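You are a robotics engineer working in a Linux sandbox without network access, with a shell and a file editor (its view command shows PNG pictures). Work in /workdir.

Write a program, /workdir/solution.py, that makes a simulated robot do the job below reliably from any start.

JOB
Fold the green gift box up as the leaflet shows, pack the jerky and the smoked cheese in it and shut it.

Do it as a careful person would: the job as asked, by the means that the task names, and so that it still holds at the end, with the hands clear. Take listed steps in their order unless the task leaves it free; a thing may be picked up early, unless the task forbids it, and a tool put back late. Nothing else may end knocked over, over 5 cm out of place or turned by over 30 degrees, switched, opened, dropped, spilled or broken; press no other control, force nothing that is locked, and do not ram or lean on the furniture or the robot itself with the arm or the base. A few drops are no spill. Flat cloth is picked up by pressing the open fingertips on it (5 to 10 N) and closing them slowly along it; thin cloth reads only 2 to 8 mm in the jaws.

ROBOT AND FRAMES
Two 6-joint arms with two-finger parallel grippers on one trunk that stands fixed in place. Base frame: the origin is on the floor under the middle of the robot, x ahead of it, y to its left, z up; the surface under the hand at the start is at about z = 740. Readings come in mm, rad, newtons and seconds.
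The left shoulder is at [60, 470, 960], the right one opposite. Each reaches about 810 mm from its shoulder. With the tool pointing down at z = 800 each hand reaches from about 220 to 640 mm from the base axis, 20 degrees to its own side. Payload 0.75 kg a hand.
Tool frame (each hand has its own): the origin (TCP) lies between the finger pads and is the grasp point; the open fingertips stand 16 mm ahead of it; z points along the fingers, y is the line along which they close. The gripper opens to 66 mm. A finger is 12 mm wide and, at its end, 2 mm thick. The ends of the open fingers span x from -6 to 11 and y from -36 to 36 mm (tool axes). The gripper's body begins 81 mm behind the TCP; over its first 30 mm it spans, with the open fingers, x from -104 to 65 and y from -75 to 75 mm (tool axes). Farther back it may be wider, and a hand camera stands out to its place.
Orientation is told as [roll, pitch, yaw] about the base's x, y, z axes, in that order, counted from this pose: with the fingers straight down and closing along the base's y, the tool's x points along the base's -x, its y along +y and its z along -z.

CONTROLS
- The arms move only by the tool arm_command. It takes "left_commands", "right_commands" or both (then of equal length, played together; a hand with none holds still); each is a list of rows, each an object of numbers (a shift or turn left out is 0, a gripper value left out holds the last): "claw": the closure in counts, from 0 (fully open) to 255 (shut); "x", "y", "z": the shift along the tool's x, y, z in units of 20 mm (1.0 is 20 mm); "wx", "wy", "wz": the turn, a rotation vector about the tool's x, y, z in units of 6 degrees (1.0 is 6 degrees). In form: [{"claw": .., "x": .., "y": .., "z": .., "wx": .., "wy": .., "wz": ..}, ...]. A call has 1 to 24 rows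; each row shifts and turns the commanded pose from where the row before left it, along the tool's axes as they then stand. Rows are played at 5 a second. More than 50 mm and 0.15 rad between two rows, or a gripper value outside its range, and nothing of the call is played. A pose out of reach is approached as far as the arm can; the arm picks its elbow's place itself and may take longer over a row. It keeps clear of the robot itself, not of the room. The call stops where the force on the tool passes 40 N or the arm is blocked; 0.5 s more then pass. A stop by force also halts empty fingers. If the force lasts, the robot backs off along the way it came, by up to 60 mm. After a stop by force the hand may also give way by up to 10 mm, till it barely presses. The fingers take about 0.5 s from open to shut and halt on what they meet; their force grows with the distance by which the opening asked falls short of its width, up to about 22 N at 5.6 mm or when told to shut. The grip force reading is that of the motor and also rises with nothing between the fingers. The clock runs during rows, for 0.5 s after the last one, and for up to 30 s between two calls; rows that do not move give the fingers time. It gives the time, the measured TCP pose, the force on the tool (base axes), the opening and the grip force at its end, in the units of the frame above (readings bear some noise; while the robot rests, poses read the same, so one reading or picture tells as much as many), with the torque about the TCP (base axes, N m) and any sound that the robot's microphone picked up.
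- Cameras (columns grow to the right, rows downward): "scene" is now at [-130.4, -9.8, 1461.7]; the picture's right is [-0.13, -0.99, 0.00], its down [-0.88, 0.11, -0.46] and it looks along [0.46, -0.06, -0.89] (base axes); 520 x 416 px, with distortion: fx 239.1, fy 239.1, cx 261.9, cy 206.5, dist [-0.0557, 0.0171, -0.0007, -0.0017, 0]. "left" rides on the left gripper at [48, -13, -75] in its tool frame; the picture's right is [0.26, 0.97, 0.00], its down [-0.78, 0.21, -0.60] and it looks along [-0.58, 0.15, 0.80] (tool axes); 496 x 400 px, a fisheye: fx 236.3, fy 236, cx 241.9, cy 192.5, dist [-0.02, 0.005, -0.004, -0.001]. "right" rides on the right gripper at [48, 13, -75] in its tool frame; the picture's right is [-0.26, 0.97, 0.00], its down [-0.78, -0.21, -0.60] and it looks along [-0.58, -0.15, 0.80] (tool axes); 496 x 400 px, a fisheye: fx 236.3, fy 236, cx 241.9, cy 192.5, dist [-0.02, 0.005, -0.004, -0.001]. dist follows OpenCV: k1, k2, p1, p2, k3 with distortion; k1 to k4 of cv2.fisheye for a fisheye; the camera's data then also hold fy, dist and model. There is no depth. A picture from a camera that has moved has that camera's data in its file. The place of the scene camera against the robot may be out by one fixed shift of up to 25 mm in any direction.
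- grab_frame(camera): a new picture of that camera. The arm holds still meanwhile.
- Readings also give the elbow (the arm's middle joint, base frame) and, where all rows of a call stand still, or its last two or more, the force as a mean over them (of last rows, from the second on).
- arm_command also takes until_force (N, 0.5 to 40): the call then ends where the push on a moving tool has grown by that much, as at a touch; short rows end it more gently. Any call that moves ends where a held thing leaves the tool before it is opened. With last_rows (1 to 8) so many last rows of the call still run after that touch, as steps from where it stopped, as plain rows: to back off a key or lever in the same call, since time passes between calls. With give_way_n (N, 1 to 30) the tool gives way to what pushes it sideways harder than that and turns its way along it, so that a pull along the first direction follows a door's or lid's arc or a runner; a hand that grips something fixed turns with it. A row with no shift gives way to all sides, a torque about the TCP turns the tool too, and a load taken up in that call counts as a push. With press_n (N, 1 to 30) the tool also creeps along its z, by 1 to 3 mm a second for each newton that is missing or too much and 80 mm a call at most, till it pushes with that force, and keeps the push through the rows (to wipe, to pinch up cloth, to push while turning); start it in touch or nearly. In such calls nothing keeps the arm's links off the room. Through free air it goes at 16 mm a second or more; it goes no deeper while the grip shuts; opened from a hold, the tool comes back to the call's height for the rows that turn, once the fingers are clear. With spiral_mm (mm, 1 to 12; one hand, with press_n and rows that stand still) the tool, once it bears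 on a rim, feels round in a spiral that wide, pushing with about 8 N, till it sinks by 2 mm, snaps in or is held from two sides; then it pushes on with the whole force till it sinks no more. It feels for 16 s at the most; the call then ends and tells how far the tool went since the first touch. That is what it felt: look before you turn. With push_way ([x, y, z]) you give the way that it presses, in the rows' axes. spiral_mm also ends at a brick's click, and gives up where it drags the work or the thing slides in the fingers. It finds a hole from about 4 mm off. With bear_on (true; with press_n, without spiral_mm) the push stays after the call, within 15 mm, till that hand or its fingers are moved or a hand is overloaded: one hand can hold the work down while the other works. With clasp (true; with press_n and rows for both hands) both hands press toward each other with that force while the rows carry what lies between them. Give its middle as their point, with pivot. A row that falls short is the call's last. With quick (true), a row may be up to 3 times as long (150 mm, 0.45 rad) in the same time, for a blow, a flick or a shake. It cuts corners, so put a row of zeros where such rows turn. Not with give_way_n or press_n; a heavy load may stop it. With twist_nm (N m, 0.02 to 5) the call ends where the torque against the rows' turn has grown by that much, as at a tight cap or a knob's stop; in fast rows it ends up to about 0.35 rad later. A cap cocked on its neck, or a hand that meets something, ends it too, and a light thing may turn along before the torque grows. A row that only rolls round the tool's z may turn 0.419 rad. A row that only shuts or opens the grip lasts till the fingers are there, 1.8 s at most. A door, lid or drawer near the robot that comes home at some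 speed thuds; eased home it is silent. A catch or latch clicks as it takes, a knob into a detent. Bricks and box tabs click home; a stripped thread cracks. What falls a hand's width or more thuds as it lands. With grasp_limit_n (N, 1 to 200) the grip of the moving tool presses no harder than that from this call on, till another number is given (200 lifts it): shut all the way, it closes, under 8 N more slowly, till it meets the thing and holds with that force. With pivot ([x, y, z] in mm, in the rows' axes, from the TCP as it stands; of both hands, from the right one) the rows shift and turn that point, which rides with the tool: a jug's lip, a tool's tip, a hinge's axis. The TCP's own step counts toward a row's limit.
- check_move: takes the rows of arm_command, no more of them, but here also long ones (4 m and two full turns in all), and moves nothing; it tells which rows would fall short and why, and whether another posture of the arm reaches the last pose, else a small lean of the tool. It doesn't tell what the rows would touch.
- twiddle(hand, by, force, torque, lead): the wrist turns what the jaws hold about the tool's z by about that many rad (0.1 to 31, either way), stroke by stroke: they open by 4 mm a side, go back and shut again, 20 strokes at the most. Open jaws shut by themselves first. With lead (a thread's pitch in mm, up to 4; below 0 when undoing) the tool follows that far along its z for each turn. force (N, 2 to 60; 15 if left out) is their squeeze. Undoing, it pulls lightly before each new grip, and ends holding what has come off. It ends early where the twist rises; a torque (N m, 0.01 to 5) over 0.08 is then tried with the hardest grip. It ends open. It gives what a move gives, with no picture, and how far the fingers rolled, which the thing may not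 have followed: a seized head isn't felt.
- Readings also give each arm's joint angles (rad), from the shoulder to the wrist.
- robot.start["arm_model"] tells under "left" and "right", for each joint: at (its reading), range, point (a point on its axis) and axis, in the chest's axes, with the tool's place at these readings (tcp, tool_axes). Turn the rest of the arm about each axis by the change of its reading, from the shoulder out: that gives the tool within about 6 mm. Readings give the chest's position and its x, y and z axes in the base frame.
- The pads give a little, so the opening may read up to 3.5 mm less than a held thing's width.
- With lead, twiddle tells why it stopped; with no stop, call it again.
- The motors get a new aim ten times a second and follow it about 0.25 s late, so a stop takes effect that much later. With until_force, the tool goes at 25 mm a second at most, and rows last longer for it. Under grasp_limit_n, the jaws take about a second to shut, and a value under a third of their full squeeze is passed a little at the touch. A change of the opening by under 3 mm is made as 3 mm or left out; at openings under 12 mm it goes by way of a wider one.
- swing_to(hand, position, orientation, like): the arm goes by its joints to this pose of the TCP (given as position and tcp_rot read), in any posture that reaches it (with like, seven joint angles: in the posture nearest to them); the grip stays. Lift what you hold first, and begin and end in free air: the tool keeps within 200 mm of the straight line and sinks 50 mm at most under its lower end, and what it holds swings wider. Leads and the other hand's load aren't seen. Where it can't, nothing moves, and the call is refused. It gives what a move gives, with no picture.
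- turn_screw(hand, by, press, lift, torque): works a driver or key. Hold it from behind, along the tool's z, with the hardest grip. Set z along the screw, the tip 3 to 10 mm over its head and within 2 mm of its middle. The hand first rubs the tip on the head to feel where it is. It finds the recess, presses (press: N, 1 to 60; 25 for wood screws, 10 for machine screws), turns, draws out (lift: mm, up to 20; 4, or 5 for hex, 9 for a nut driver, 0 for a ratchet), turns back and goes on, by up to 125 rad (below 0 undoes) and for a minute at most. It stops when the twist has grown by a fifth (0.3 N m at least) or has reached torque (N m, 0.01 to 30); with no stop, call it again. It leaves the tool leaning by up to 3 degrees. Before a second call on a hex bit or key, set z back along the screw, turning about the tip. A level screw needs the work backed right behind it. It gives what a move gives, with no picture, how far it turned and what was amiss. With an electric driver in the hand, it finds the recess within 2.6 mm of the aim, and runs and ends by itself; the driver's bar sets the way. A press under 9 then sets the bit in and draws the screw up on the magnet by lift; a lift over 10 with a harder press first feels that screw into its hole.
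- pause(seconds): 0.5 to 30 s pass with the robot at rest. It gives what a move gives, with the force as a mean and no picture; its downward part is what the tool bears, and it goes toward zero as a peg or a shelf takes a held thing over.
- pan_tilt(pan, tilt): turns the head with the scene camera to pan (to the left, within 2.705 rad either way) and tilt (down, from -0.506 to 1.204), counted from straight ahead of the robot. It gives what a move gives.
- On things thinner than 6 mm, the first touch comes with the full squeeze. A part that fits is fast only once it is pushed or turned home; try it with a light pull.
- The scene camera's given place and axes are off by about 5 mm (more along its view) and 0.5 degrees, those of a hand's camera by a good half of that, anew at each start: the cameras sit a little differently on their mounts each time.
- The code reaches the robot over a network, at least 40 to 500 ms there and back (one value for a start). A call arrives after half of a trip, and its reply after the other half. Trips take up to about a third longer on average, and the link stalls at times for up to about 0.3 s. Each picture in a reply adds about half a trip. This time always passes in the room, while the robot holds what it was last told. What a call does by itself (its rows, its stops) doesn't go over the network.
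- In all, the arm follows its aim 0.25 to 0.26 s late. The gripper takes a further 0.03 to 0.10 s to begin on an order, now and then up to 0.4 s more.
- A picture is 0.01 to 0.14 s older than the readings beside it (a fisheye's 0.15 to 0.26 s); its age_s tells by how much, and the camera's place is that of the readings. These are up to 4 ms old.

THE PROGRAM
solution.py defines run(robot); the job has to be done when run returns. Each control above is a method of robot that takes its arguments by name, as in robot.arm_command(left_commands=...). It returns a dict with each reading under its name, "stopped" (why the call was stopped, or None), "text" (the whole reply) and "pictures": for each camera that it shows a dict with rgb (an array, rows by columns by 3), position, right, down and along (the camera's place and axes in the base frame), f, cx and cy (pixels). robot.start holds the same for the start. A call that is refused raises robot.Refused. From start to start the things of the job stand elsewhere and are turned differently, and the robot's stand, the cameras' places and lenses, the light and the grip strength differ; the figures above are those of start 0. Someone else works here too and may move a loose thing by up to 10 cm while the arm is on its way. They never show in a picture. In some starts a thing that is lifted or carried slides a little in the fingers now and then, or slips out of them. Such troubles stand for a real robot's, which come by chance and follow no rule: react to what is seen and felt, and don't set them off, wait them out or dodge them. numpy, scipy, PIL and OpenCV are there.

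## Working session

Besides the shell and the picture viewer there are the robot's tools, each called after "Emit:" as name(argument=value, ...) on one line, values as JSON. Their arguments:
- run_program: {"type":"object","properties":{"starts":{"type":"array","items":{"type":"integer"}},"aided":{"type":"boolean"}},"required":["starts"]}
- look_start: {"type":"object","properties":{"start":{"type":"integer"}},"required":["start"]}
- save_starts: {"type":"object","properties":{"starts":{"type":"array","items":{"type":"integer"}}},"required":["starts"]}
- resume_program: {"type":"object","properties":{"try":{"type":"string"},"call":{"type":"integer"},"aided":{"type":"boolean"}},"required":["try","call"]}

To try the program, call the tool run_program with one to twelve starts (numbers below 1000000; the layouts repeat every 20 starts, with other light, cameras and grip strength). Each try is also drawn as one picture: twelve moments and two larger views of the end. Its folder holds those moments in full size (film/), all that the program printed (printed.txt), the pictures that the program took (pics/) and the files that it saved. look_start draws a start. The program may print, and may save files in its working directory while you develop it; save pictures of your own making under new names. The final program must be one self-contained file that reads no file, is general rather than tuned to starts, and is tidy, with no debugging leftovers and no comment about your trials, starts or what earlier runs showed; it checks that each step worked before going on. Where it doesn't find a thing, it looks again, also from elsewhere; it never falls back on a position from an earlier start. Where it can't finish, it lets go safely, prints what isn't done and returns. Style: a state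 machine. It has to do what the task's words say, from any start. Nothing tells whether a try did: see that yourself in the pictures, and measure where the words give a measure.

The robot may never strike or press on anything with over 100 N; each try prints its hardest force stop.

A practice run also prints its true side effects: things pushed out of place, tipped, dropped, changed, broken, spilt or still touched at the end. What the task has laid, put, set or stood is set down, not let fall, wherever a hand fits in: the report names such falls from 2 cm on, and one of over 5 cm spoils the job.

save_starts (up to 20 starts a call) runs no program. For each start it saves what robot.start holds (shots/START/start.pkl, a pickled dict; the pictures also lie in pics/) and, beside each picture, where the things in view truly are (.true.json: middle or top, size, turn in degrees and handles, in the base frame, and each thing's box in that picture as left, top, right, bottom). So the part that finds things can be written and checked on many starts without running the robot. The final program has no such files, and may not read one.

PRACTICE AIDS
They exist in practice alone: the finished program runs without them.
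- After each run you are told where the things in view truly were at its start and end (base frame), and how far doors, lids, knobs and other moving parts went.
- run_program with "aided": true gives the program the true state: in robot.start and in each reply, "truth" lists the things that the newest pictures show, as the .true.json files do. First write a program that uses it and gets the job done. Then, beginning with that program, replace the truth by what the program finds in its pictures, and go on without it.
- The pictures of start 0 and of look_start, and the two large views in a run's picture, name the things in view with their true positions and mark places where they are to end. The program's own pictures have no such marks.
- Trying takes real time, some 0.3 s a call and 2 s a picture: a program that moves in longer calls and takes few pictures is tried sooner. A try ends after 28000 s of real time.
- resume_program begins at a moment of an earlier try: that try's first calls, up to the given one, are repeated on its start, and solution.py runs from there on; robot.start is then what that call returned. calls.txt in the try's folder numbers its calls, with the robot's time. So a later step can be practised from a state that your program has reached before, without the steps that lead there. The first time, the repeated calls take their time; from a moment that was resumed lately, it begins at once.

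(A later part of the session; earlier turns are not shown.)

```bash
cd /workdir; awk '/def crease_front/,/# ---- the food/' dev/parts/4_job.py; python3 -m pyflakes solution.py 2>&1 | head; grep -n "open(\|truth\|pickle\|import " solution.py | grep -v "rig.open\|def open"
```

```text
    def crease_front(self):
        """Creases the inner wall on the table and lifts the front wall by it."""
        rig, right = self.rig, self.right

        def holding(front, slope, force=NO_FORCE, out=0, gap=None):
            return Way(on_inner_wall(front, 0, slope - front, reach + out, 0), leaning(-90, 90 - slope, V), force, gap)

        self.hold_floor()
        (front, slope), reach = self.front_folds(), 22
        if front > 25 and slope > 70:
            return
        if slope < 42:
            self.get_under_inner_wall()
        else:
            rig.travel(right, holding(front, slope, out=63, gap=36), wait=0)
            rig.go(right, [holding(front, slope)])
            rig.grip(right)
        if right.opening < 1:
            raise Trouble("the inner wall is not between the fingers")
        ahead = rig.felt(right) + np.arange(50.0)[:, None] * rig.here(right).axes[:, 2]
        from_hinge = np.hypot(ahead[:, 1] - FRONT_HINGE, ahead[:, 2] - CARD / 2)
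        reach = np.clip(np.count_nonzero(from_hinge > 59.5), 18, 40)
        rig.go(right, [holding(15, 44), holding(0, 44), holding(0, 44, -10 * Z)], 10)
        rig.go(right, [holding(0, slope, -10 * Z) for slope in np.linspace(44, 98, 8)[1:]], angle=0.142)
        rig.pause(2)
        rig.go(right, [holding(f, 96, 3 * rising(90 - f), 5) for f in range(0, 71, 14)], 12)
        rig.pause(2)
        for hinge, angle in (("front", 36), ("top", 3), ("inner", 48)):
            self.box.expect(hinge, angle, 3)
        if right.opening < 1:
            raise Trouble("the inner wall slipped out of the fingers")
        rig.go(right, [holding(52, 92, out=5), holding(34, 88, out=5)], 16, wait=0)
        rig.open(right, 27)
        rig.lift(right, 40)

    def roll_front(self):
        """Rolls the inner wall over the ears into the box and squeezes the double wall shut."""
        rig, right, u = self.rig, self.right, 64
        if not self.left.pressing:
            return ("crease_front",)

        def behind(v, z, lean, gap, force=NO_FORCE):
            return over_front(u, v, z, lean, gap, force, finger=1)

        def spanning(front, top, inner, lean, force, reach=36, pitch=0):
            point, normal = on_inner_wall(front, top, inner, reach), rising(270 - front)
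            gap = (1.5 - (point - FRONT_HINGE * V - 1.5 * Z) @ normal) / -(leaning(-90, lean, V)[:, 1] @ normal)
            return over_front(u, *point[1:], lean, min(gap, OPEN), force, pitch, finger=1)

        rig.travel(right, behind(-165, 108, 35, 40), wait=0, grasp_limit_n=10)
        rig.go(right, [behind(-160, 80, 50, 46), behind(-150, 68, 55, 46)], 20)
        rig.go(right, [behind(-132, 70, 55, 46), behind(-105, 77, 55, 46, V), spanning(65, 4, 74, 54, 1.5 * V - Z),
                       spanning(76, 5, 76, 46, 1.5 * V - 2 * Z), spanning(85, 8, 80, 35, V - 3 * Z)], 8)
        for hinge, angle in (("front", 52), ("top", 25), ("inner", 72)):
            self.box.expect(hinge, angle, 8)
        rig.go(right, [spanning(*folds, V - 7 * Z, 38, pitch) for *folds, pitch in (
            (88, 10, 102, 26, -1), (89, 12, 120, 18, -2), (90, 26, 124, 10, -5), (90, 44, 122, 4, -7))], 6)
        for height in (22, 20, 18, 18):
            rig.go(right, [astride_front(u, 20, 0, 4, -8)], wait=4, grasp_limit_n=200)
            if 5 < right.opening < 11:
                return
            rig.go(right, [over_front(u, -85, height, 0, min(right.opening + 8, 40), -7 * Z, -8)], wait=3)
        raise Trouble("the front wall does not close between the fingers")

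    def latch_front(self):
        """Presses the wall's top down till the tabs click, while the right hand keeps the wall shut.

        That grip is eased until the inner wall slides in it. Tabs that miss their slots are
        relieved and squeezed over them again.
        """
        rig, left, right, clicks = self.rig, self.left, self.right, self.rig.clicks
        if not left.pressing:
            return ("crease_front",)
        floor, aside, height = rig.here(left), Way(vec(-70, 50, 105), leaning(180, 2, -U)), rig.felt(right)[2]

        def on_top(z, force=0):
            return Way(vec(-72, -76, z), aside.axes, -force * Z, 0)

        def caging(gap, force):
            return astride_front(64, height, gap, force, -8)

        rig.go(right, [caging(0, 8)], wait=0)
        rig.lift(left, 80)
        rig.travel(left, aside, wait=0)
        rig.go(left, [shifted(on_top(80), -10 * U), on_top(70)])
        rig.go(left, [on_top(60)], 4)
        left.pressing = True
        for force in (26, 28, 30):
            rig.go_both([on_top(58.5, 12), on_top(57, 20), on_top(56, force)], [caging(0, 12)])
            for limit in (10, 7, 5, 3):
                if rig.clicks == clicks:
                    rig.go(right, [caging(0, limit + 2)], wait=3, grasp_limit_n=limit)
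            rig.go(right, [caging(0, 3), caging(13, 3)], wait=3)
            if rig.clicks > clicks:
                rig.pause(3)
                break
            rig.go(left, [on_top(58.5, 6)])
            rig.go(right, [caging(0, 6)], wait=4, grasp_limit_n=200)
        rig.lift(left, 35)
        rig.go(left, [aside], wait=0)
        if rig.clicks == clicks:
            rig.travel(left, shifted(floor, 87 * Z), wait=0)
            rig.press(left, floor, 24)
            rig.open(right, 40)
            raise Trouble("the tabs did not click")
        for hinge, angle in (("front", 90), ("top", 86), ("inner", 94)):
            self.box.expect(hinge, angle, 1)
        for su in (FAR, NEAR):
            for hinge in (("side", su), ("ear", su, FRONT)):
                self.box.expect(hinge, 89.5, 1)
        rig.go(left, [shifted(aside, vec(20, 70, 50))], wait=0)
        self.release_front()

    # ---- the back wall and the lid

    def clamp_front(self, down=14):
        """Holds the box by the middle of its front wall and presses it on the table."""
        rig, right = self.rig, self.right
        if not 5 < right.opening < 13:
            rig.travel(right, astride_front(10, 80, 36), wait=0)
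            rig.go(right, [astride_front(10, 18, 36)])
            if not 5 < rig.grip(right) < 13:
                raise Trouble("the front wall is not between the fingers")
        rig.go(right, [astride_front(10, 18 - down / 7, 0, down)])

    def release_front(self):
        self.rig.open(self.right, 24)
        self.rig.lift(self.right, 80)

    def look_at_lid(self, unsure=("back",)):
        self.approach(self.left, Way(vec(-60, 250, 230), facing(-40), gap=OPEN), unsure)

    def hold_box_at(self, y, x=None, unsure=("back",)):
        """Looks at the box and has the right hand hold it square at its place."""
        x = x or self.work_x
        self.look_at_lid(unsure)
        if not self.is_at(x, y):
            self.clamp_front(0)
            self.carry_by_front(x, y)
            self.look_at_lid()
        self.clamp_front()

    def raise_back(self):
        """Tips the box to get a finger under the lid, and lifts the back wall upright by it."""
        rig, left, right = self.rig, self.left, self.right
        self.hold_box_at(self.WALLS_Y)

        def under(back, lid, elevation):
            return by_finger(on_lid(back, lid, 285) - 1.5 * rising(elevation + 90), from_behind(elevation), OPEN, 1)

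        rig.travel(left, Way(vec(0, 375, 125), from_behind(25), gap=OPEN), wait=0)
        tilt = np.clip(15 - 0.6 * self.box.angle("back"), 0, 15)
        rig.go(right, [astride_front(10, 18, 0, 5, tilt=tilt)], angle=0.06, wait=2)
        rig.go(left, [Way(vec(0, 345, 100), from_behind(25)), Way(vec(0, 285, 85), from_behind(25))])
        rig.go(right, [astride_front(10, 18, 0, 5), astride_front(10, 16, 0, 14)], angle=0.06)
        rig.go(left, [under(*pose) for pose in (
            (12, 6, 35), (25, 14, 50), (40, 18, 62), (58, 18, 70), (72, 18, 76), (86, 18, 80))], 25)
        rig.pause(2)
        rig.go(left, [under(*pose) for pose in ((65, 10, 68), (45, 4, 55), (36, 0, 42))], 25, wait=0)
        rig.go(left, [shifted(rig.here(left), 70 * rising(45))], wait=0)
        self.box.expect("back", 38)
        self.box.expect("lid", 0, 2)
        self.look_at_lid(["back", "lid"])
        if self.box.angle("back") < 28:
            raise Trouble("the back wall has not stayed up")

    def fold_wing(self, su, top=156, slant=33):
        """Turns a wing in two grips; the second is slanted to keep the fingers off the lid."""
        rig, left, wing = self.rig, self.left, ("wing", su)
        self.hold_box_at(self.WALLS_Y, max(self.work_x, 358) if su == NEAR else self.work_x)
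        back, lid, start = self.box.angle("back"), self.box.angle("lid"), self.box.angle(wing)
        along, normal = rising(back + lid), rising(back + lid + 90)

        def holding(angle, slanted=0, off=0, gap=None):
            out = cos(angle) * su * U + sin(angle) * normal
            wrist = cos(slanted * slant) * along + sin(slanted * slant) * out
            point = on_lid(back, lid, 245 + 3 * slanted) + su * WING_HINGE * U + (35 - 2 * slanted) * out
            return Way(point + off * wrist, tool(-wrist, np.cross(out, along)), gap=gap)

        def pinch():
            if rig.grip(left) < 1:
                raise Trouble("a wing is not between the fingers")

        rig.travel(left, holding(start, off=100, gap=40), wait=0)
        rig.go(left, [holding(start)])
        if start < 70:
            pinch()
            rig.go(left, [holding(a) for a in [*np.arange(start + 8, 88, 8), 88, 80, 72]], angle=0.142, wait=0)
            start = 72
            self.box.expect(wing, 45, 15)
        rig.go(left, [holding(start, gap=14), holding(start), holding(start, 1)], angle=0.142, wait=0)
        pinch()
        rig.go(left, [holding(a, 1) for a in np.linspace(start, top, 12)[1:]], angle=0.142)
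        rig.pause(4)
        rig.go(left, [holding(a, 1) for a in np.linspace(top, 90, 9)[1:]], angle=0.142, wait=0)
        rig.open(left, 24)
        rig.go(left, [holding(90, 1, 50), shifted(holding(90, 1, 50), 50 * along)], wait=0)
        self.box.expect(wing, 86)
        self.box.expect("flap", -15, 10)
        self.box.expect("back", back, 3)
        self.box.expect("lid", lid, 4)
        self.look_at_lid([wing])
        if self.box.angle(wing) < 75:
            raise Trouble(f"a wing stands at only {self.box.angle(wing):.0f} degrees")

    def turn_flap(self, top=122, low=18):
        """Bends the flap over by its edge, with the lid laid back so that the hand can follow it."""
        rig, left = self.rig, self.left
        back, lid = self.box.angle("back"), self.box.angle("lid")
        start = np.clip(self.box.angle("flap"), -12, 140 - back - lid)

        def holding(back_wall, lid_fold, angle, off=0, gap=None):
            slope = back_wall + lid_fold + angle
            point = on_lid(back_wall, lid_fold, FLAP_HINGE) + (14 + off) * rising(slope)
            return Way(point, from_behind(slope), gap=gap)

        rig.travel(left, holding(back, lid, start, 70, 50), wait=0)
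        rig.go(left, [holding(back, lid, start)])
        if rig.grip(left) < 1:
            raise Trouble("the flap is not between the fingers")
        if lid > 8:
            rig.go(left, [holding(*folds, start) for folds in np.linspace((back, lid), (30, -12), 10)[1:]], angle=0.142)
            back, lid = 30, 0
        rig.go(left, [holding(np.interp(a, [start, start + 85], [back, low]), lid, a)
                      for a in np.linspace(start, top, 18)[1:]], angle=0.142)
        rig.pause(3)
        rig.go(left, [holding(np.interp(a, [68, top], [back, low]), lid, a) for a in np.linspace(top, 68, 7)[1:]],
               angle=0.142, wait=0)
        rig.open(left, 24)
        rig.go(left, [holding(back, lid, 68, 50)], wait=0)
        self.box.expect("flap", 68)
        self.box.expect("back", 33)

    def fold_flap(self):
        self.hold_box_at(self.WALLS_Y)
        if self.box.angle("flap") < 55:
            self.turn_flap()
            self.look_at_lid(["back", "lid", "flap"])
            if self.box.angle("flap") < 45:
                raise Trouble("the flap has not stayed up")
        self.carry_by_front(self.work_x, self.PACKING_Y)
        self.release_front()
        self.rest(self.left)

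    # ---- the food
python3.13: No module named pyflakes
12:import re
13:from collections import Counter, namedtuple
14:from itertools import product
16:import cv2
17:import numpy as np
18:from scipy.ndimage import map_coordinates
19:from scipy.spatial import cKDTree
20:from scipy.spatial.transform import Rotation
```

Emit:
run_program(starts=[112,113,114,115,116,117,118,119,126,127,128,131], aided=false)

```text
start 112: the program ran to its end; ended at 1061 s after 644 calls; force stops 0; side effects: none; picture: runs/083_start112/film.png
truly, at the start (base frame, mm): green gift box middle [387.0, 146.0, 741.0], turned 29.0 degrees; jerky middle [523.0, -157.0, 750.0], turned 108.0 degrees; green gift box inside top [386.0, 147.0, 743.0], turned 29.0 degrees; smoked cheese middle [369.0, -165.0, 751.0], turned 170.0 degrees; green gift box left side middle [288.0, 91.0, 741.0], turned to -0.0 degrees (shut 90.0, open 0.0); green gift box back wall middle [335.0, 241.0, 741.0], turned to -0.0 degrees (shut 90.0, open 0.0); green gift box left back ear middle [236.0, 185.0, 741.0], turned to 0.0 degrees (shut 90.0, open 0.0); green gift box left front ear middle [340.0, -3.0, 741.0], turned to -0.0 degrees (shut 90.0, open 0.0); green gift box front wall middle [440.0, 51.0, 741.0], turned to -0.0 degrees (shut 90.0, open 0.0); green gift box lid middle [285.0, 331.0, 741.0], turned to -0.0 degrees (shut 90.0, open 0.0); green gift box inner wall middle [468.0, -1.0, 741.0], turned to -0.0 degrees (shut 90.0, open 0.0); green gift box right side middle [486.0, 201.0, 741.0], turned to -0.0 degrees (shut 90.0, open 0.0); green gift box left lid wing middle [194.0, 284.0, 741.0], turned to 0.0 degrees (shut 90.0, open 0.0); green gift box right back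 ear middle [434.0, 295.0, 741.0], turned to 0.0 degrees (shut 90.0, open 0.0); green gift box wall top middle [454.0, 25.0, 741.0], turned to -0.0 degrees (shut 90.0, open 0.0); green gift box right front ear middle [538.0, 106.0, 741.0], turned to -0.0 degrees (shut 90.0, open 0.0)
truly, at the end (base frame, mm): green gift box middle [366.0, -4.0, 741.0], turned -1.0 degrees; smoked cheese middle [398.0, 2.0, 754.0], turned -91.0 degrees; breaker points middle [433.0, -413.0, 748.0], turned -90.0 degrees; green gift box wall top middle [365.0, -83.0, 795.0], turned to 88.0 degrees (shut 90.0, open 0.0); condenser middle [508.0, -413.0, 748.0], turned -90.0 degrees; green gift box front wall middle [365.0, -86.0, 768.0], turned to 89.5 degrees (shut 90.0, open 0.0); green gift box inner wall middle [365.0, -79.0, 769.0], turned to 91.3 degrees (shut 90.0, open 0.0); green gift box lid flap middle [365.0, -75.0, 772.0], turned to 87.5 degrees (shut 90.0, open 0.0); breaker plate middle [459.0, -510.0, 749.0], turned -90.0 degrees; green gift box lid middle [366.0, 3.0, 794.0], turned to 92.3 degrees (shut 90.0, open 0.0); green gift box left lid wing middle [283.0, 1.0, 774.0], turned to 88.0 degrees (shut 90.0, open 0.0); green gift box left side middle [279.0, -3.0, 768.0], turned to 89.3 degrees (shut 90.0, open 0.0); green gift box right lid wing middle [449.0, -2.0, 774.0], turned to 88.0 degrees (shut 90.0, open 0.0); green gift box right side middle [453.0, -5.0, 768.0], turned to 89.3 degrees (shut 90.0, open 0.0); green gift box back wall middle [367.0, 78.0, 768.0], turned to 87.8 degrees (shut 90.0, open 0.0); green gift box right back ear middle [425.0, 73.0, 768.0], turned to 89.7 degrees (shut 90.0, open 0.0)
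truly, parts that move: green gift box left side turns from 90 (shut) to 0 (open) degrees: -0 at the start, -0 to 158.5 on the way, 89.3 at the end; green gift box back wall turns from 90 (shut) to 0 (open) degrees: -0 at the start, -1.8 to 90.5 on the way, 87.8 at the end; green gift box left back ear turns from 90 (shut) to 0 (open) degrees: 0 at the start, -70.3 to 157.6 on the way, 89.7 at the end; green gift box left front ear turns from 90 (shut) to 0 (open) degrees: -0 at the start, -70.3 to 142.4 on the way, 89.6 at the end; green gift box front wall turns from 90 (shut) to 0 (open) degrees: -0 at the start, -4.9 to 90.6 on the way, 89.5 at the end; green gift box lid turns from 90 (shut) to 0 (open) degrees: -0 at the start, -12.7 to 92.3 on the way, 92.3 at the end; green gift box inner wall turns from 90 (shut) to 0 (open) degrees: -0 at the start, -0.3 to 125.3 on the way, 91.3 at the end; green gift box right side turns from 90 (shut) to 0 (open) degrees: -0 at the start, -0 to 158.3 on the way, 89.3 at the end
make_room: the move was stopped: stopped in row 1 (right hand): the held thing left the tool; the commanded pose is now the measured one
The box is folded, packed and shut.

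start 113: the program ran to its end; ended at 1086 s after 610 calls; force stops 0; side effects: none; picture: runs/083_start113/film.png
truly, at the start (base frame, mm): green gift box middle [321.0, 39.0, 741.0], turned -22.0 degrees; jerky middle [266.0, -216.0, 750.0], turned -43.0 degrees; green gift box inside top [322.0, 41.0, 743.0], turned -22.0 degrees; smoked cheese middle [485.0, -276.0, 751.0], turned 18.0 degrees; green gift box back wall middle [362.0, 139.0, 741.0], turned to -0.0 degrees (shut 90.0, open 0.0); green gift box right side middle [425.0, -4.0, 741.0], turned to -0.0 degrees (shut 90.0, open 0.0); green gift box left side middle [216.0, 83.0, 741.0], turned to -0.0 degrees (shut 90.0, open 0.0); green gift box right back ear middle [466.0, 96.0, 741.0], turned to 0.0 degrees (shut 90.0, open 0.0); green gift box left back ear middle [258.0, 182.0, 741.0], turned to 0.0 degrees (shut 90.0, open 0.0); green gift box front wall middle [279.0, -61.0, 741.0], turned to -0.0 degrees (shut 90.0, open 0.0); green gift box lid middle [402.0, 235.0, 741.0], turned to 0.0 degrees (shut 90.0, open 0.0); green gift box right front ear middle [384.0, -103.0, 741.0], turned to -0.0 degrees (shut 90.0, open 0.0); green gift box wall top middle [268.0, -88.0, 741.0], turned to -0.0 degrees (shut 90.0, open 0.0); green gift box inner wall middle [257.0, -115.0, 741.0], turned to -0.0 degrees (shut 90.0, open 0.0); green gift box left front ear middle [175.0, -17.0, 741.0], turned to -0.0 degrees (shut 90.0, open 0.0); green gift box right lid wing middle [498.0, 199.0, 741.0], turned to 0.0 degrees (shut 90.0, open 0.0)
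truly, at the end (base frame, mm): green gift box middle [355.0, -2.0, 741.0], turned -1.0 degrees; smoked cheese middle [385.0, 3.0, 754.0], turned 90.0 degrees; green gift box wall top middle [354.0, -81.0, 795.0], turned to 86.9 degrees (shut 90.0, open 0.0); breaker points middle [383.0, -513.0, 748.0], turned -90.0 degrees; green gift box front wall middle [354.0, -84.0, 768.0], turned to 89.5 degrees (shut 90.0, open 0.0); green gift box inner wall middle [354.0, -77.0, 769.0], turned to 92.3 degrees (shut 90.0, open 0.0); green gift box lid flap middle [354.0, -72.0, 771.0], turned to 86.9 degrees (shut 90.0, open 0.0); condenser middle [458.0, -513.0, 748.0], turned -90.0 degrees; green gift box lid middle [355.0, 5.0, 794.0], turned to 92.9 degrees (shut 90.0, open 0.0); green gift box left side middle [268.0, -1.0, 768.0], turned to 89.4 degrees (shut 90.0, open 0.0); green gift box left lid wing middle [272.0, 3.0, 773.0], turned to 88.0 degrees (shut 90.0, open 0.0); breaker plate middle [409.0, -610.0, 749.0], turned -90.0 degrees; green gift box right lid wing middle [438.0, 1.0, 773.0], turned to 88.0 degrees (shut 90.0, open 0.0); green gift box right side middle [442.0, -3.0, 768.0], turned to 89.4 degrees (shut 90.0, open 0.0); green gift box left back ear middle [299.0, 77.0, 768.0], turned to 89.5 degrees (shut 90.0, open 0.0); green gift box back wall middle [356.0, 80.0, 768.0], turned to 87.6 degrees (shut 90.0, open 0.0)
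truly, parts that move: green gift box back wall turns from 90 (shut) to 0 (open) degrees: -0 at the start, -1.8 to 90.5 on the way, 87.6 at the end; green gift box right side turns from 90 (shut) to 0 (open) degrees: -0 at the start, -0 to 157.9 on the way, 89.4 at the end; green gift box left side turns from 90 (shut) to 0 (open) degrees: -0 at the start, -0 to 158.2 on the way, 89.4 at the end; green gift box right back ear turns from 90 (shut) to 0 (open) degrees: 0 at the start, -68.2 to 159.1 on the way, 89.5 at the end; green gift box left back ear turns from 90 (shut) to 0 (open) degrees: 0 at the start, -69.3 to 158.8 on the way, 89.5 at the end; green gift box front wall turns from 90 (shut) to 0 (open) degrees: -0 at the start, -5 to 90.6 on the way, 89.5 at the end; green gift box lid turns from 90 (shut) to 0 (open) degrees: 0 at the start, -5 to 93 on the way, 92.9 at the end; green gift box right front ear turns from 90 (shut) to 0 (open) degrees: -0 at the start, -68.2 to 146.5 on the way, 89.6 at the end
pack: the move was stopped: stopped in row 3 (right hand): the held thing left the tool; the commanded pose is now the measured one
pack: the move was stopped: stopped in row 1 (right hand): the held thing left the tool; the commanded pose is now the measured one
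The box is folded, packed and shut.

start 114: the program ran to its end; ended at 1155 s after 604 calls; force stops 0; side effects: none; picture: runs/083_start114/film.png
truly, at the start (base frame, mm): green gift box middle [298.0, -4.0, 741.0], turned 5.0 degrees; jerky middle [436.0, -297.0, 750.0], turned 106.0 degrees; green gift box inside top [297.0, -2.0, 743.0], turned 5.0 degrees; smoked cheese middle [262.0, -292.0, 751.0], turned 80.0 degrees; green gift box right side middle [410.0, 7.0, 741.0], turned to -0.0 degrees (shut 90.0, open 0.0); green gift box back wall middle [288.0, 104.0, 741.0], turned to -0.0 degrees (shut 90.0, open 0.0); green gift box right back ear middle [401.0, 114.0, 741.0], turned to 0.0 degrees (shut 90.0, open 0.0); green gift box front wall middle [307.0, -111.0, 741.0], turned to -0.0 degrees (shut 90.0, open 0.0); green gift box right front ear middle [420.0, -101.0, 741.0], turned to -0.0 degrees (shut 90.0, open 0.0); green gift box left side middle [185.0, -14.0, 741.0], turned to -0.0 degrees (shut 90.0, open 0.0); green gift box wall top middle [310.0, -141.0, 741.0], turned to -0.0 degrees (shut 90.0, open 0.0); green gift box inner wall middle [313.0, -170.0, 741.0], turned to -0.0 degrees (shut 90.0, open 0.0); breaker points middle [383.0, -563.0, 748.0], turned -90.0 degrees; green gift box left back ear middle [175.0, 93.0, 741.0], turned to 0.0 degrees (shut 90.0, open 0.0); green gift box lid middle [279.0, 207.0, 741.0], turned to 0.0 degrees (shut 90.0, open 0.0); green gift box right lid wing middle [380.0, 219.0, 741.0], turned to 0.0 degrees (shut 90.0, open 0.0)
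truly, at the end (base frame, mm): green gift box middle [353.0, 1.0, 741.0], turned 1.0 degrees; smoked cheese middle [384.0, 8.0, 754.0], turned 91.0 degrees; green gift box wall top middle [354.0, -78.0, 795.0], turned to 88.0 degrees (shut 90.0, open 0.0); green gift box front wall middle [354.0, -81.0, 768.0], turned to 89.5 degrees (shut 90.0, open 0.0); green gift box inner wall middle [354.0, -74.0, 769.0], turned to 91.2 degrees (shut 90.0, open 0.0); green gift box lid flap middle [354.0, -70.0, 770.0], turned to 86.9 degrees (shut 90.0, open 0.0); breaker points middle [383.0, -563.0, 748.0], turned -90.0 degrees; condenser middle [458.0, -563.0, 748.0], turned -90.0 degrees; green gift box lid middle [353.0, 7.0, 793.0], turned to 92.9 degrees (shut 90.0, open 0.0); green gift box left side middle [266.0, 0.0, 768.0], turned to 89.4 degrees (shut 90.0, open 0.0); green gift box left lid wing middle [270.0, 3.0, 773.0], turned to 88.0 degrees (shut 90.0, open 0.0); green gift box right lid wing middle [435.0, 5.0, 773.0], turned to 88.0 degrees (shut 90.0, open 0.0); green gift box right side middle [440.0, 1.0, 768.0], turned to 89.4 degrees (shut 90.0, open 0.0); green gift box left back ear middle [295.0, 78.0, 768.0], turned to 89.7 degrees (shut 90.0, open 0.0); green gift box back wall middle [352.0, 83.0, 768.0], turned to 87.9 degrees (shut 90.0, open 0.0); breaker plate middle [409.0, -660.0, 749.0], turned -90.0 degrees
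truly, parts that move: green gift box right side turns from 90 (shut) to 0 (open) degrees: -0 at the start, -0 to 157 on the way, 89.4 at the end; green gift box back wall turns from 90 (shut) to 0 (open) degrees: -0 at the start, -1.8 to 90.5 on the way, 87.9 at the end; green gift box right back ear turns from 90 (shut) to 0 (open) degrees: 0 at the start, -65.2 to 159.8 on the way, 89.7 at the end; green gift box front wall turns from 90 (shut) to 0 (open) degrees: -0 at the start, -5.8 to 90.6 on the way, 89.5 at the end; green gift box right front ear turns from 90 (shut) to 0 (open) degrees: -0 at the start, -65.3 to 144.2 on the way, 89.6 at the end; green gift box left side turns from 90 (shut) to 0 (open) degrees: -0 at the start, -0 to 156.5 on the way, 89.4 at the end; green gift box wall top turns from 90 (shut) to 0 (open) degrees: -0 at the start, -1.3 to 89.1 on the way, 88 at the end; green gift box inner wall turns from 90 (shut) to 0 (open) degrees: -0 at the start, -0 to 127.2 on the way, 91.2 at the end
The box is folded, packed and shut.

start 115: the program ran to its end; ended at 1214 s after 651 calls; force stops 0; side effects: none; picture: runs/083_start115/film.png
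truly, at the start (base frame, mm): green gift box middle [317.0, 232.0, 741.0], turned 26.0 degrees; jerky middle [321.0, -73.0, 750.0], turned 23.0 degrees; green gift box inside top [316.0, 233.0, 743.0], turned 26.0 degrees; smoked cheese middle [520.0, -81.0, 751.0], turned 135.0 degrees; green gift box right side middle [418.0, 282.0, 741.0], turned to -0.0 degrees (shut 90.0, open 0.0); green gift box back wall middle [269.0, 329.0, 741.0], turned to -0.0 degrees (shut 90.0, open 0.0); green gift box front wall middle [364.0, 135.0, 741.0], turned to -0.0 degrees (shut 90.0, open 0.0); green gift box right back ear middle [371.0, 378.0, 741.0], turned to 0.0 degrees (shut 90.0, open 0.0); green gift box left side middle [215.0, 182.0, 741.0], turned to -0.0 degrees (shut 90.0, open 0.0); green gift box left front ear middle [263.0, 85.0, 741.0], turned to -0.0 degrees (shut 90.0, open 0.0); green gift box right front ear middle [465.0, 185.0, 741.0], turned to -0.0 degrees (shut 90.0, open 0.0); green gift box wall top middle [378.0, 108.0, 741.0], turned to -0.0 degrees (shut 90.0, open 0.0); green gift box left back ear middle [168.0, 278.0, 741.0], turned to 0.0 degrees (shut 90.0, open 0.0); green gift box inner wall middle [391.0, 81.0, 741.0], turned to -0.0 degrees (shut 90.0, open 0.0); green gift box lid middle [223.0, 421.0, 741.0], turned to -0.0 degrees (shut 90.0, open 0.0); green gift box right lid wing middle [314.0, 469.0, 741.0], turned to 0.0 degrees (shut 90.0, open 0.0)
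truly, at the end (base frame, mm): green gift box middle [359.0, -10.0, 741.0], turned -2.0 degrees; smoked cheese middle [389.0, -5.0, 754.0], turned -93.0 degrees; breaker points middle [383.0, -363.0, 748.0], turned -90.0 degrees; condenser middle [458.0, -363.0, 748.0], turned -90.0 degrees; breaker plate middle [409.0, -460.0, 749.0], turned -90.0 degrees; green gift box wall top middle [356.0, -88.0, 795.0], turned to 88.2 degrees (shut 90.0, open 0.0); green gift box front wall middle [356.0, -92.0, 768.0], turned to 89.5 degrees (shut 90.0, open 0.0); green gift box inner wall middle [356.0, -85.0, 769.0], turned to 91.0 degrees (shut 90.0, open 0.0); green gift box lid flap middle [356.0, -80.0, 771.0], turned to 87.1 degrees (shut 90.0, open 0.0); green gift box lid middle [359.0, -3.0, 794.0], turned to 92.7 degrees (shut 90.0, open 0.0); green gift box left side middle [272.0, -7.0, 768.0], turned to 89.4 degrees (shut 90.0, open 0.0); green gift box left lid wing middle [276.0, -4.0, 773.0], turned to 88.0 degrees (shut 90.0, open 0.0); green gift box right lid wing middle [441.0, -9.0, 773.0], turned to 88.0 degrees (shut 90.0, open 0.0); green gift box right side middle [445.0, -13.0, 768.0], turned to 89.4 degrees (shut 90.0, open 0.0); gift box leaflet middle [653.0, 329.0, 873.0], turned -91.0 degrees; green gift box back wall middle [361.0, 73.0, 768.0], turned to 87.9 degrees (shut 90.0, open 0.0)
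truly, parts that move: green gift box right side turns from 90 (shut) to 0 (open) degrees: -0 at the start, -0 to 157.1 on the way, 89.4 at the end; green gift box back wall turns from 90 (shut) to 0 (open) degrees: -0 at the start, -1.8 to 90.5 on the way, 87.9 at the end; green gift box front wall turns from 90 (shut) to 0 (open) degrees: -0 at the start, -5.4 to 90.5 on the way, 89.5 at the end; green gift box right back ear turns from 90 (shut) to 0 (open) degrees: 0 at the start, -65.4 to 160 on the way, 89.8 at the end; green gift box left side turns from 90 (shut) to 0 (open) degrees: -0 at the start, -0 to 148.9 on the way, 89.4 at the end; green gift box left front ear turns from 90 (shut) to 0 (open) degrees: -0 at the start, -36.1 to 145.2 on the way, 89.6 at the end; green gift box right front ear turns from 90 (shut) to 0 (open) degrees: -0 at the start, -65.4 to 146.9 on the way, 89.6 at the end; green gift box wall top turns from 90 (shut) to 0 (open) degrees: -0 at the start, -1.1 to 89.3 on the way, 88.2 at the end
The box is folded, packed and shut.

start 116: the program ran to its end; ended at 1145 s after 599 calls; force stops 0; side effects: none; picture: runs/083_start116/film.png
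truly, at the start (base frame, mm): green gift box middle [408.0, 60.0, 741.0], turned 33.0 degrees; jerky middle [283.0, -248.0, 750.0], turned 110.0 degrees; green gift box inside top [407.0, 62.0, 743.0], turned 33.0 degrees; smoked cheese middle [600.0, -241.0, 751.0], turned 132.0 degrees; green gift box back wall middle [349.0, 151.0, 741.0], turned to -0.0 degrees (shut 90.0, open 0.0); green gift box left back ear middle [254.0, 89.0, 741.0], turned to 0.0 degrees (shut 90.0, open 0.0); green gift box left side middle [313.0, -2.0, 741.0], turned to 0.0 degrees (shut 90.0, open 0.0); green gift box lid middle [292.0, 237.0, 741.0], turned to -0.0 degrees (shut 90.0, open 0.0); green gift box right back ear middle [444.0, 212.0, 741.0], turned to 0.0 degrees (shut 90.0, open 0.0); green gift box left lid wing middle [205.0, 184.0, 741.0], turned to 0.0 degrees (shut 90.0, open 0.0); green gift box right side middle [502.0, 122.0, 741.0], turned to -0.0 degrees (shut 90.0, open 0.0); green gift box right lid wing middle [376.0, 296.0, 741.0], turned to 0.0 degrees (shut 90.0, open 0.0); green gift box front wall middle [467.0, -30.0, 741.0], turned to -0.0 degrees (shut 90.0, open 0.0); green gift box left front ear middle [372.0, -91.0, 741.0], turned to -0.0 degrees (shut 90.0, open 0.0); green gift box wall top middle [483.0, -55.0, 741.0], turned to -0.0 degrees (shut 90.0, open 0.0); green gift box lid flap middle [238.0, 320.0, 741.0], turned to 0.0 degrees (shut 90.0, open 0.0)
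truly, at the end (base frame, mm): green gift box middle [366.0, -4.0, 741.0], turned -1.0 degrees; smoked cheese middle [397.0, -1.0, 754.0], turned -90.0 degrees; green gift box wall top middle [365.0, -83.0, 795.0], turned to 84.6 degrees (shut 90.0, open 0.0); green gift box front wall middle [365.0, -86.0, 768.0], turned to 89.5 degrees (shut 90.0, open 0.0); breaker points middle [433.0, -513.0, 748.0], turned -90.0 degrees; green gift box inner wall middle [365.0, -79.0, 769.0], turned to 94.6 degrees (shut 90.0, open 0.0); green gift box lid flap middle [365.0, -75.0, 770.0], turned to 87.1 degrees (shut 90.0, open 0.0); condenser middle [508.0, -513.0, 748.0], turned -90.0 degrees; green gift box lid middle [367.0, 2.0, 793.0], turned to 92.7 degrees (shut 90.0, open 0.0); green gift box left side middle [280.0, -3.0, 768.0], turned to 89.4 degrees (shut 90.0, open 0.0); green gift box left lid wing middle [284.0, 0.0, 773.0], turned to 88.0 degrees (shut 90.0, open 0.0); breaker plate middle [459.0, -610.0, 749.0], turned -90.0 degrees; green gift box right lid wing middle [449.0, -2.0, 773.0], turned to 88.0 degrees (shut 90.0, open 0.0); green gift box right side middle [453.0, -6.0, 768.0], turned to 89.4 degrees (shut 90.0, open 0.0); green gift box left back ear middle [310.0, 75.0, 768.0], turned to 90.2 degrees (shut 90.0, open 0.0); green gift box back wall middle [368.0, 78.0, 768.0], turned to 88.2 degrees (shut 90.0, open 0.0)
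truly, parts that move: green gift box back wall turns from 90 (shut) to 0 (open) degrees: -0 at the start, -1.7 to 90.5 on the way, 88.2 at the end; green gift box left back ear turns from 90 (shut) to 0 (open) degrees: 0 at the start, -36.1 to 161.1 on the way, 90.2 at the end; green gift box left side turns from 90 (shut) to 0 (open) degrees: 0 at the start, 0 to 148.9 on the way, 89.4 at the end; green gift box lid turns from 90 (shut) to 0 (open) degrees: -0 at the start, -15.1 to 92.7 on the way, 92.7 at the end; green gift box right back ear turns from 90 (shut) to 0 (open) degrees: 0 at the start, -63.5 to 159.4 on the way, 90.2 at the end; green gift box left lid wing turns from 90 (shut) to 0 (open) degrees: 0 at the start, 0 to 144.3 on the way, 88 at the end; green gift box right side turns from 90 (shut) to 0 (open) degrees: -0 at the start, -0 to 156.5 on the way, 89.4 at the end; green gift box right lid wing turns from 90 (shut) to 0 (open) degrees: 0 at the start, -0.2 to 146.3 on the way, 88 at the end
The box is folded, packed and shut.

start 117: the program ran to its end; ended at 1107 s after 632 calls; force stops 0; side effects: none; picture: runs/083_start117/film.png
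truly, at the start (base frame, mm): green gift box middle [436.0, 96.0, 741.0], turned 32.0 degrees; jerky middle [370.0, -135.0, 750.0], turned -71.0 degrees; green gift box inside top [435.0, 98.0, 743.0], turned 32.0 degrees; smoked cheese middle [512.0, -261.0, 751.0], turned 23.0 degrees; green gift box left side middle [339.0, 37.0, 741.0], turned to -0.0 degrees (shut 90.0, open 0.0); green gift box left back ear middle [283.0, 128.0, 741.0], turned to 0.0 degrees (shut 90.0, open 0.0); green gift box back wall middle [379.0, 188.0, 741.0], turned to -0.0 degrees (shut 90.0, open 0.0); green gift box left front ear middle [396.0, -55.0, 741.0], turned to -0.0 degrees (shut 90.0, open 0.0); green gift box front wall middle [493.0, 4.0, 741.0], turned to -0.0 degrees (shut 90.0, open 0.0); green gift box wall top middle [508.0, -21.0, 741.0], turned to -0.0 degrees (shut 90.0, open 0.0); green gift box left lid wing middle [236.0, 225.0, 741.0], turned to 0.0 degrees (shut 90.0, open 0.0); green gift box lid middle [324.0, 276.0, 741.0], turned to -0.0 degrees (shut 90.0, open 0.0); green gift box right side middle [532.0, 156.0, 741.0], turned to -0.0 degrees (shut 90.0, open 0.0); green gift box inner wall middle [524.0, -46.0, 741.0], turned to -0.0 degrees (shut 90.0, open 0.0); green gift box right back ear middle [475.0, 247.0, 741.0], turned to 0.0 degrees (shut 90.0, open 0.0); green gift box right front ear middle [588.0, 64.0, 741.0], turned to -0.0 degrees (shut 90.0, open 0.0)
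truly, at the end (base frame, mm): green gift box middle [355.0, -5.0, 741.0], turned -1.0 degrees; smoked cheese middle [389.0, -3.0, 754.0], turned 89.0 degrees; green gift box wall top middle [354.0, -84.0, 795.0], turned to 86.9 degrees (shut 90.0, open 0.0); green gift box front wall middle [354.0, -87.0, 768.0], turned to 89.5 degrees (shut 90.0, open 0.0); green gift box inner wall middle [354.0, -80.0, 769.0], turned to 92.3 degrees (shut 90.0, open 0.0); green gift box lid flap middle [354.0, -76.0, 771.0], turned to 86.9 degrees (shut 90.0, open 0.0); breaker points middle [483.0, -463.0, 748.0], turned -90.0 degrees; condenser middle [558.0, -463.0, 748.0], turned -90.0 degrees; green gift box lid middle [355.0, 2.0, 794.0], turned to 92.8 degrees (shut 90.0, open 0.0); green gift box left side middle [268.0, -4.0, 768.0], turned to 89.4 degrees (shut 90.0, open 0.0); green gift box left lid wing middle [272.0, 0.0, 773.0], turned to 88.0 degrees (shut 90.0, open 0.0); breaker plate middle [509.0, -560.0, 749.0], turned -90.0 degrees; green gift box right lid wing middle [437.0, -3.0, 773.0], turned to 88.7 degrees (shut 90.0, open 0.0); green gift box right side middle [442.0, -7.0, 768.0], turned to 89.4 degrees (shut 90.0, open 0.0); green gift box left back ear middle [299.0, 74.0, 768.0], turned to 89.5 degrees (shut 90.0, open 0.0); green gift box back wall middle [356.0, 77.0, 768.0], turned to 87.6 degrees (shut 90.0, open 0.0)
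truly, parts that move: green gift box left side turns from 90 (shut) to 0 (open) degrees: -0 at the start, -0 to 158.5 on the way, 89.4 at the end; green gift box left back ear turns from 90 (shut) to 0 (open) degrees: 0 at the start, -70.2 to 158.3 on the way, 89.5 at the end; green gift box back wall turns from 90 (shut) to 0 (open) degrees: -0 at the start, -1.8 to 90.5 on the way, 87.6 at the end; green gift box left front ear turns from 90 (shut) to 0 (open) degrees: -0 at the start, -70.3 to 144.1 on the way, 89.6 at the end; green gift box front wall turns from 90 (shut) to 0 (open) degrees: -0 at the start, -4.7 to 90.6 on the way, 89.5 at the end; green gift box wall top turns from 90 (shut) to 0 (open) degrees: -0 at the start, -0.5 to 88.9 on the way, 86.9 at the end; green gift box left lid wing turns from 90 (shut) to 0 (open) degrees: 0 at the start, 0 to 146.2 on the way, 88 at the end; green gift box lid turns from 90 (shut) to 0 (open) degrees: -0 at the start, -11.6 to 92.8 on the way, 92.8 at the end
The box is folded, packed and shut.

start 118: the program ran to its end; ended at 1055 s after 562 calls; force stops 0; side effects: none; picture: runs/083_start118/film.png
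truly, at the start (base frame, mm): green gift box middle [335.0, 45.0, 741.0], turned -9.0 degrees; jerky middle [395.0, -370.0, 750.0], turned 150.0 degrees; green gift box inside top [335.0, 47.0, 743.0], turned -9.0 degrees; smoked cheese middle [558.0, -249.0, 751.0], turned -68.0 degrees; green gift box left side middle [223.0, 62.0, 741.0], turned to -0.0 degrees (shut 90.0, open 0.0); green gift box front wall middle [319.0, -62.0, 741.0], turned to -0.0 degrees (shut 90.0, open 0.0); green gift box left front ear middle [208.0, -44.0, 741.0], turned to -0.0 degrees (shut 90.0, open 0.0); green gift box wall top middle [315.0, -91.0, 741.0], turned to -0.0 degrees (shut 90.0, open 0.0); green gift box back wall middle [351.0, 152.0, 741.0], turned to -0.0 degrees (shut 90.0, open 0.0); green gift box left back ear middle [239.0, 168.0, 741.0], turned to 0.0 degrees (shut 90.0, open 0.0); green gift box inner wall middle [310.0, -120.0, 741.0], turned to -0.0 degrees (shut 90.0, open 0.0); green gift box right side middle [447.0, 29.0, 741.0], turned to -0.0 degrees (shut 90.0, open 0.0); green gift box right front ear middle [431.0, -78.0, 741.0], turned to -0.0 degrees (shut 90.0, open 0.0); green gift box right back ear middle [463.0, 135.0, 741.0], turned to 0.0 degrees (shut 90.0, open 0.0); green gift box lid middle [367.0, 254.0, 741.0], turned to 0.0 degrees (shut 90.0, open 0.0); green gift box left lid wing middle [266.0, 273.0, 741.0], turned to 0.0 degrees (shut 90.0, open 0.0)
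truly, at the end (base frame, mm): green gift box middle [372.0, -8.0, 741.0], turned 0.0 degrees; smoked cheese middle [402.0, -1.0, 754.0], turned -90.0 degrees; green gift box wall top middle [371.0, -86.0, 795.0], turned to 88.1 degrees (shut 90.0, open 0.0); green gift box front wall middle [371.0, -89.0, 768.0], turned to 89.5 degrees (shut 90.0, open 0.0); green gift box inner wall middle [371.0, -82.0, 769.0], turned to 91.1 degrees (shut 90.0, open 0.0); green gift box lid flap middle [371.0, -78.0, 770.0], turned to 86.6 degrees (shut 90.0, open 0.0); breaker points middle [383.0, -563.0, 748.0], turned -90.0 degrees; condenser middle [458.0, -563.0, 748.0], turned -90.0 degrees; green gift box lid middle [372.0, -1.0, 793.0], turned to 93.1 degrees (shut 90.0, open 0.0); green gift box left side middle [285.0, -7.0, 768.0], turned to 89.4 degrees (shut 90.0, open 0.0); green gift box left lid wing middle [289.0, -3.0, 773.0], turned to 88.4 degrees (shut 90.0, open 0.0); green gift box right lid wing middle [454.0, -4.0, 773.0], turned to 88.0 degrees (shut 90.0, open 0.0); green gift box right side middle [458.0, -8.0, 768.0], turned to 89.4 degrees (shut 90.0, open 0.0); green gift box left back ear middle [315.0, 71.0, 768.0], turned to 89.5 degrees (shut 90.0, open 0.0); green gift box back wall middle [372.0, 75.0, 768.0], turned to 87.7 degrees (shut 90.0, open 0.0); breaker plate middle [409.0, -660.0, 749.0], turned -90.0 degrees
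truly, parts that move: green gift box left side turns from 90 (shut) to 0 (open) degrees: -0 at the start, -0 to 157.3 on the way, 89.4 at the end; green gift box front wall turns from 90 (shut) to 0 (open) degrees: -0 at the start, -6.9 to 90.6 on the way, 89.5 at the end; green gift box left front ear turns from 90 (shut) to 0 (open) degrees: -0 at the start, -66.5 to 144.5 on the way, 89.6 at the end; green gift box wall top turns from 90 (shut) to 0 (open) degrees: -0 at the start, -0.8 to 89.4 on the way, 88.1 at the end; green gift box back wall turns from 90 (shut) to 0 (open) degrees: -0 at the start, -1.9 to 90.5 on the way, 87.7 at the end; green gift box left back ear turns from 90 (shut) to 0 (open) degrees: 0 at the start, -66.5 to 160.1 on the way, 89.5 at the end; green gift box inner wall turns from 90 (shut) to 0 (open) degrees: -0 at the start, -0 to 124.2 on the way, 91.1 at the end; green gift box right side turns from 90 (shut) to 0 (open) degrees: -0 at the start, -0 to 157.9 on the way, 89.4 at the end
The box is folded, packed and shut.

start 119: the program ran to its end; ended at 1154 s after 596 calls; force stops 0; side effects: none; picture: runs/083_start119/film.png
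truly, at the start (base frame, mm): green gift box middle [422.0, 92.0, 741.0], turned 7.0 degrees; jerky middle [462.0, -203.0, 750.0], turned -70.0 degrees; green gift box inside top [422.0, 94.0, 743.0], turned 7.0 degrees; smoked cheese middle [619.0, -72.0, 751.0], turned 5.0 degrees; green gift box back wall middle [409.0, 200.0, 741.0], turned to -0.0 degrees (shut 90.0, open 0.0); green gift box left back ear middle [297.0, 185.0, 741.0], turned to 0.0 degrees (shut 90.0, open 0.0); green gift box lid middle [396.0, 302.0, 741.0], turned to 0.0 degrees (shut 90.0, open 0.0); green gift box left side middle [310.0, 78.0, 741.0], turned to -0.0 degrees (shut 90.0, open 0.0); green gift box left lid wing middle [294.0, 293.0, 741.0], turned to 0.0 degrees (shut 90.0, open 0.0); green gift box right back ear middle [521.0, 212.0, 741.0], turned to 0.0 degrees (shut 90.0, open 0.0); green gift box right lid wing middle [498.0, 317.0, 741.0], turned to 0.0 degrees (shut 90.0, open 0.0); green gift box right side middle [534.0, 106.0, 741.0], turned to -0.0 degrees (shut 90.0, open 0.0); green gift box left front ear middle [323.0, -28.0, 741.0], turned to -0.0 degrees (shut 90.0, open 0.0); green gift box lid flap middle [385.0, 399.0, 741.0], turned to 0.0 degrees (shut 90.0, open 0.0); green gift box front wall middle [435.0, -15.0, 741.0], turned to -0.0 degrees (shut 90.0, open 0.0); green gift box inner wall middle [442.0, -74.0, 741.0], turned to -0.0 degrees (shut 90.0, open 0.0)
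truly, at the end (base frame, mm): green gift box middle [365.0, -4.0, 741.0], turned -1.0 degrees; smoked cheese middle [397.0, 4.0, 754.0], turned 89.0 degrees; breaker points middle [433.0, -463.0, 748.0], turned -90.0 degrees; green gift box wall top middle [363.0, -82.0, 795.0], turned to 85.0 degrees (shut 90.0, open 0.0); green gift box front wall middle [363.0, -85.0, 768.0], turned to 89.5 degrees (shut 90.0, open 0.0); green gift box inner wall middle [363.0, -78.0, 769.0], turned to 94.2 degrees (shut 90.0, open 0.0); green gift box lid flap middle [364.0, -74.0, 771.0], turned to 87.0 degrees (shut 90.0, open 0.0); condenser middle [508.0, -463.0, 748.0], turned -90.0 degrees; breaker plate middle [459.0, -560.0, 749.0], turned -90.0 degrees; green gift box lid middle [365.0, 4.0, 794.0], turned to 92.8 degrees (shut 90.0, open 0.0); green gift box left side middle [278.0, -2.0, 768.0], turned to 89.3 degrees (shut 90.0, open 0.0); green gift box left lid wing middle [282.0, 2.0, 773.0], turned to 88.0 degrees (shut 90.0, open 0.0); green gift box right lid wing middle [447.0, -1.0, 773.0], turned to 88.0 degrees (shut 90.0, open 0.0); green gift box right side middle [451.0, -5.0, 768.0], turned to 89.3 degrees (shut 90.0, open 0.0); green gift box left back ear middle [308.0, 76.0, 768.0], turned to 89.5 degrees (shut 90.0, open 0.0); green gift box back wall middle [366.0, 79.0, 768.0], turned to 87.6 degrees (shut 90.0, open 0.0)
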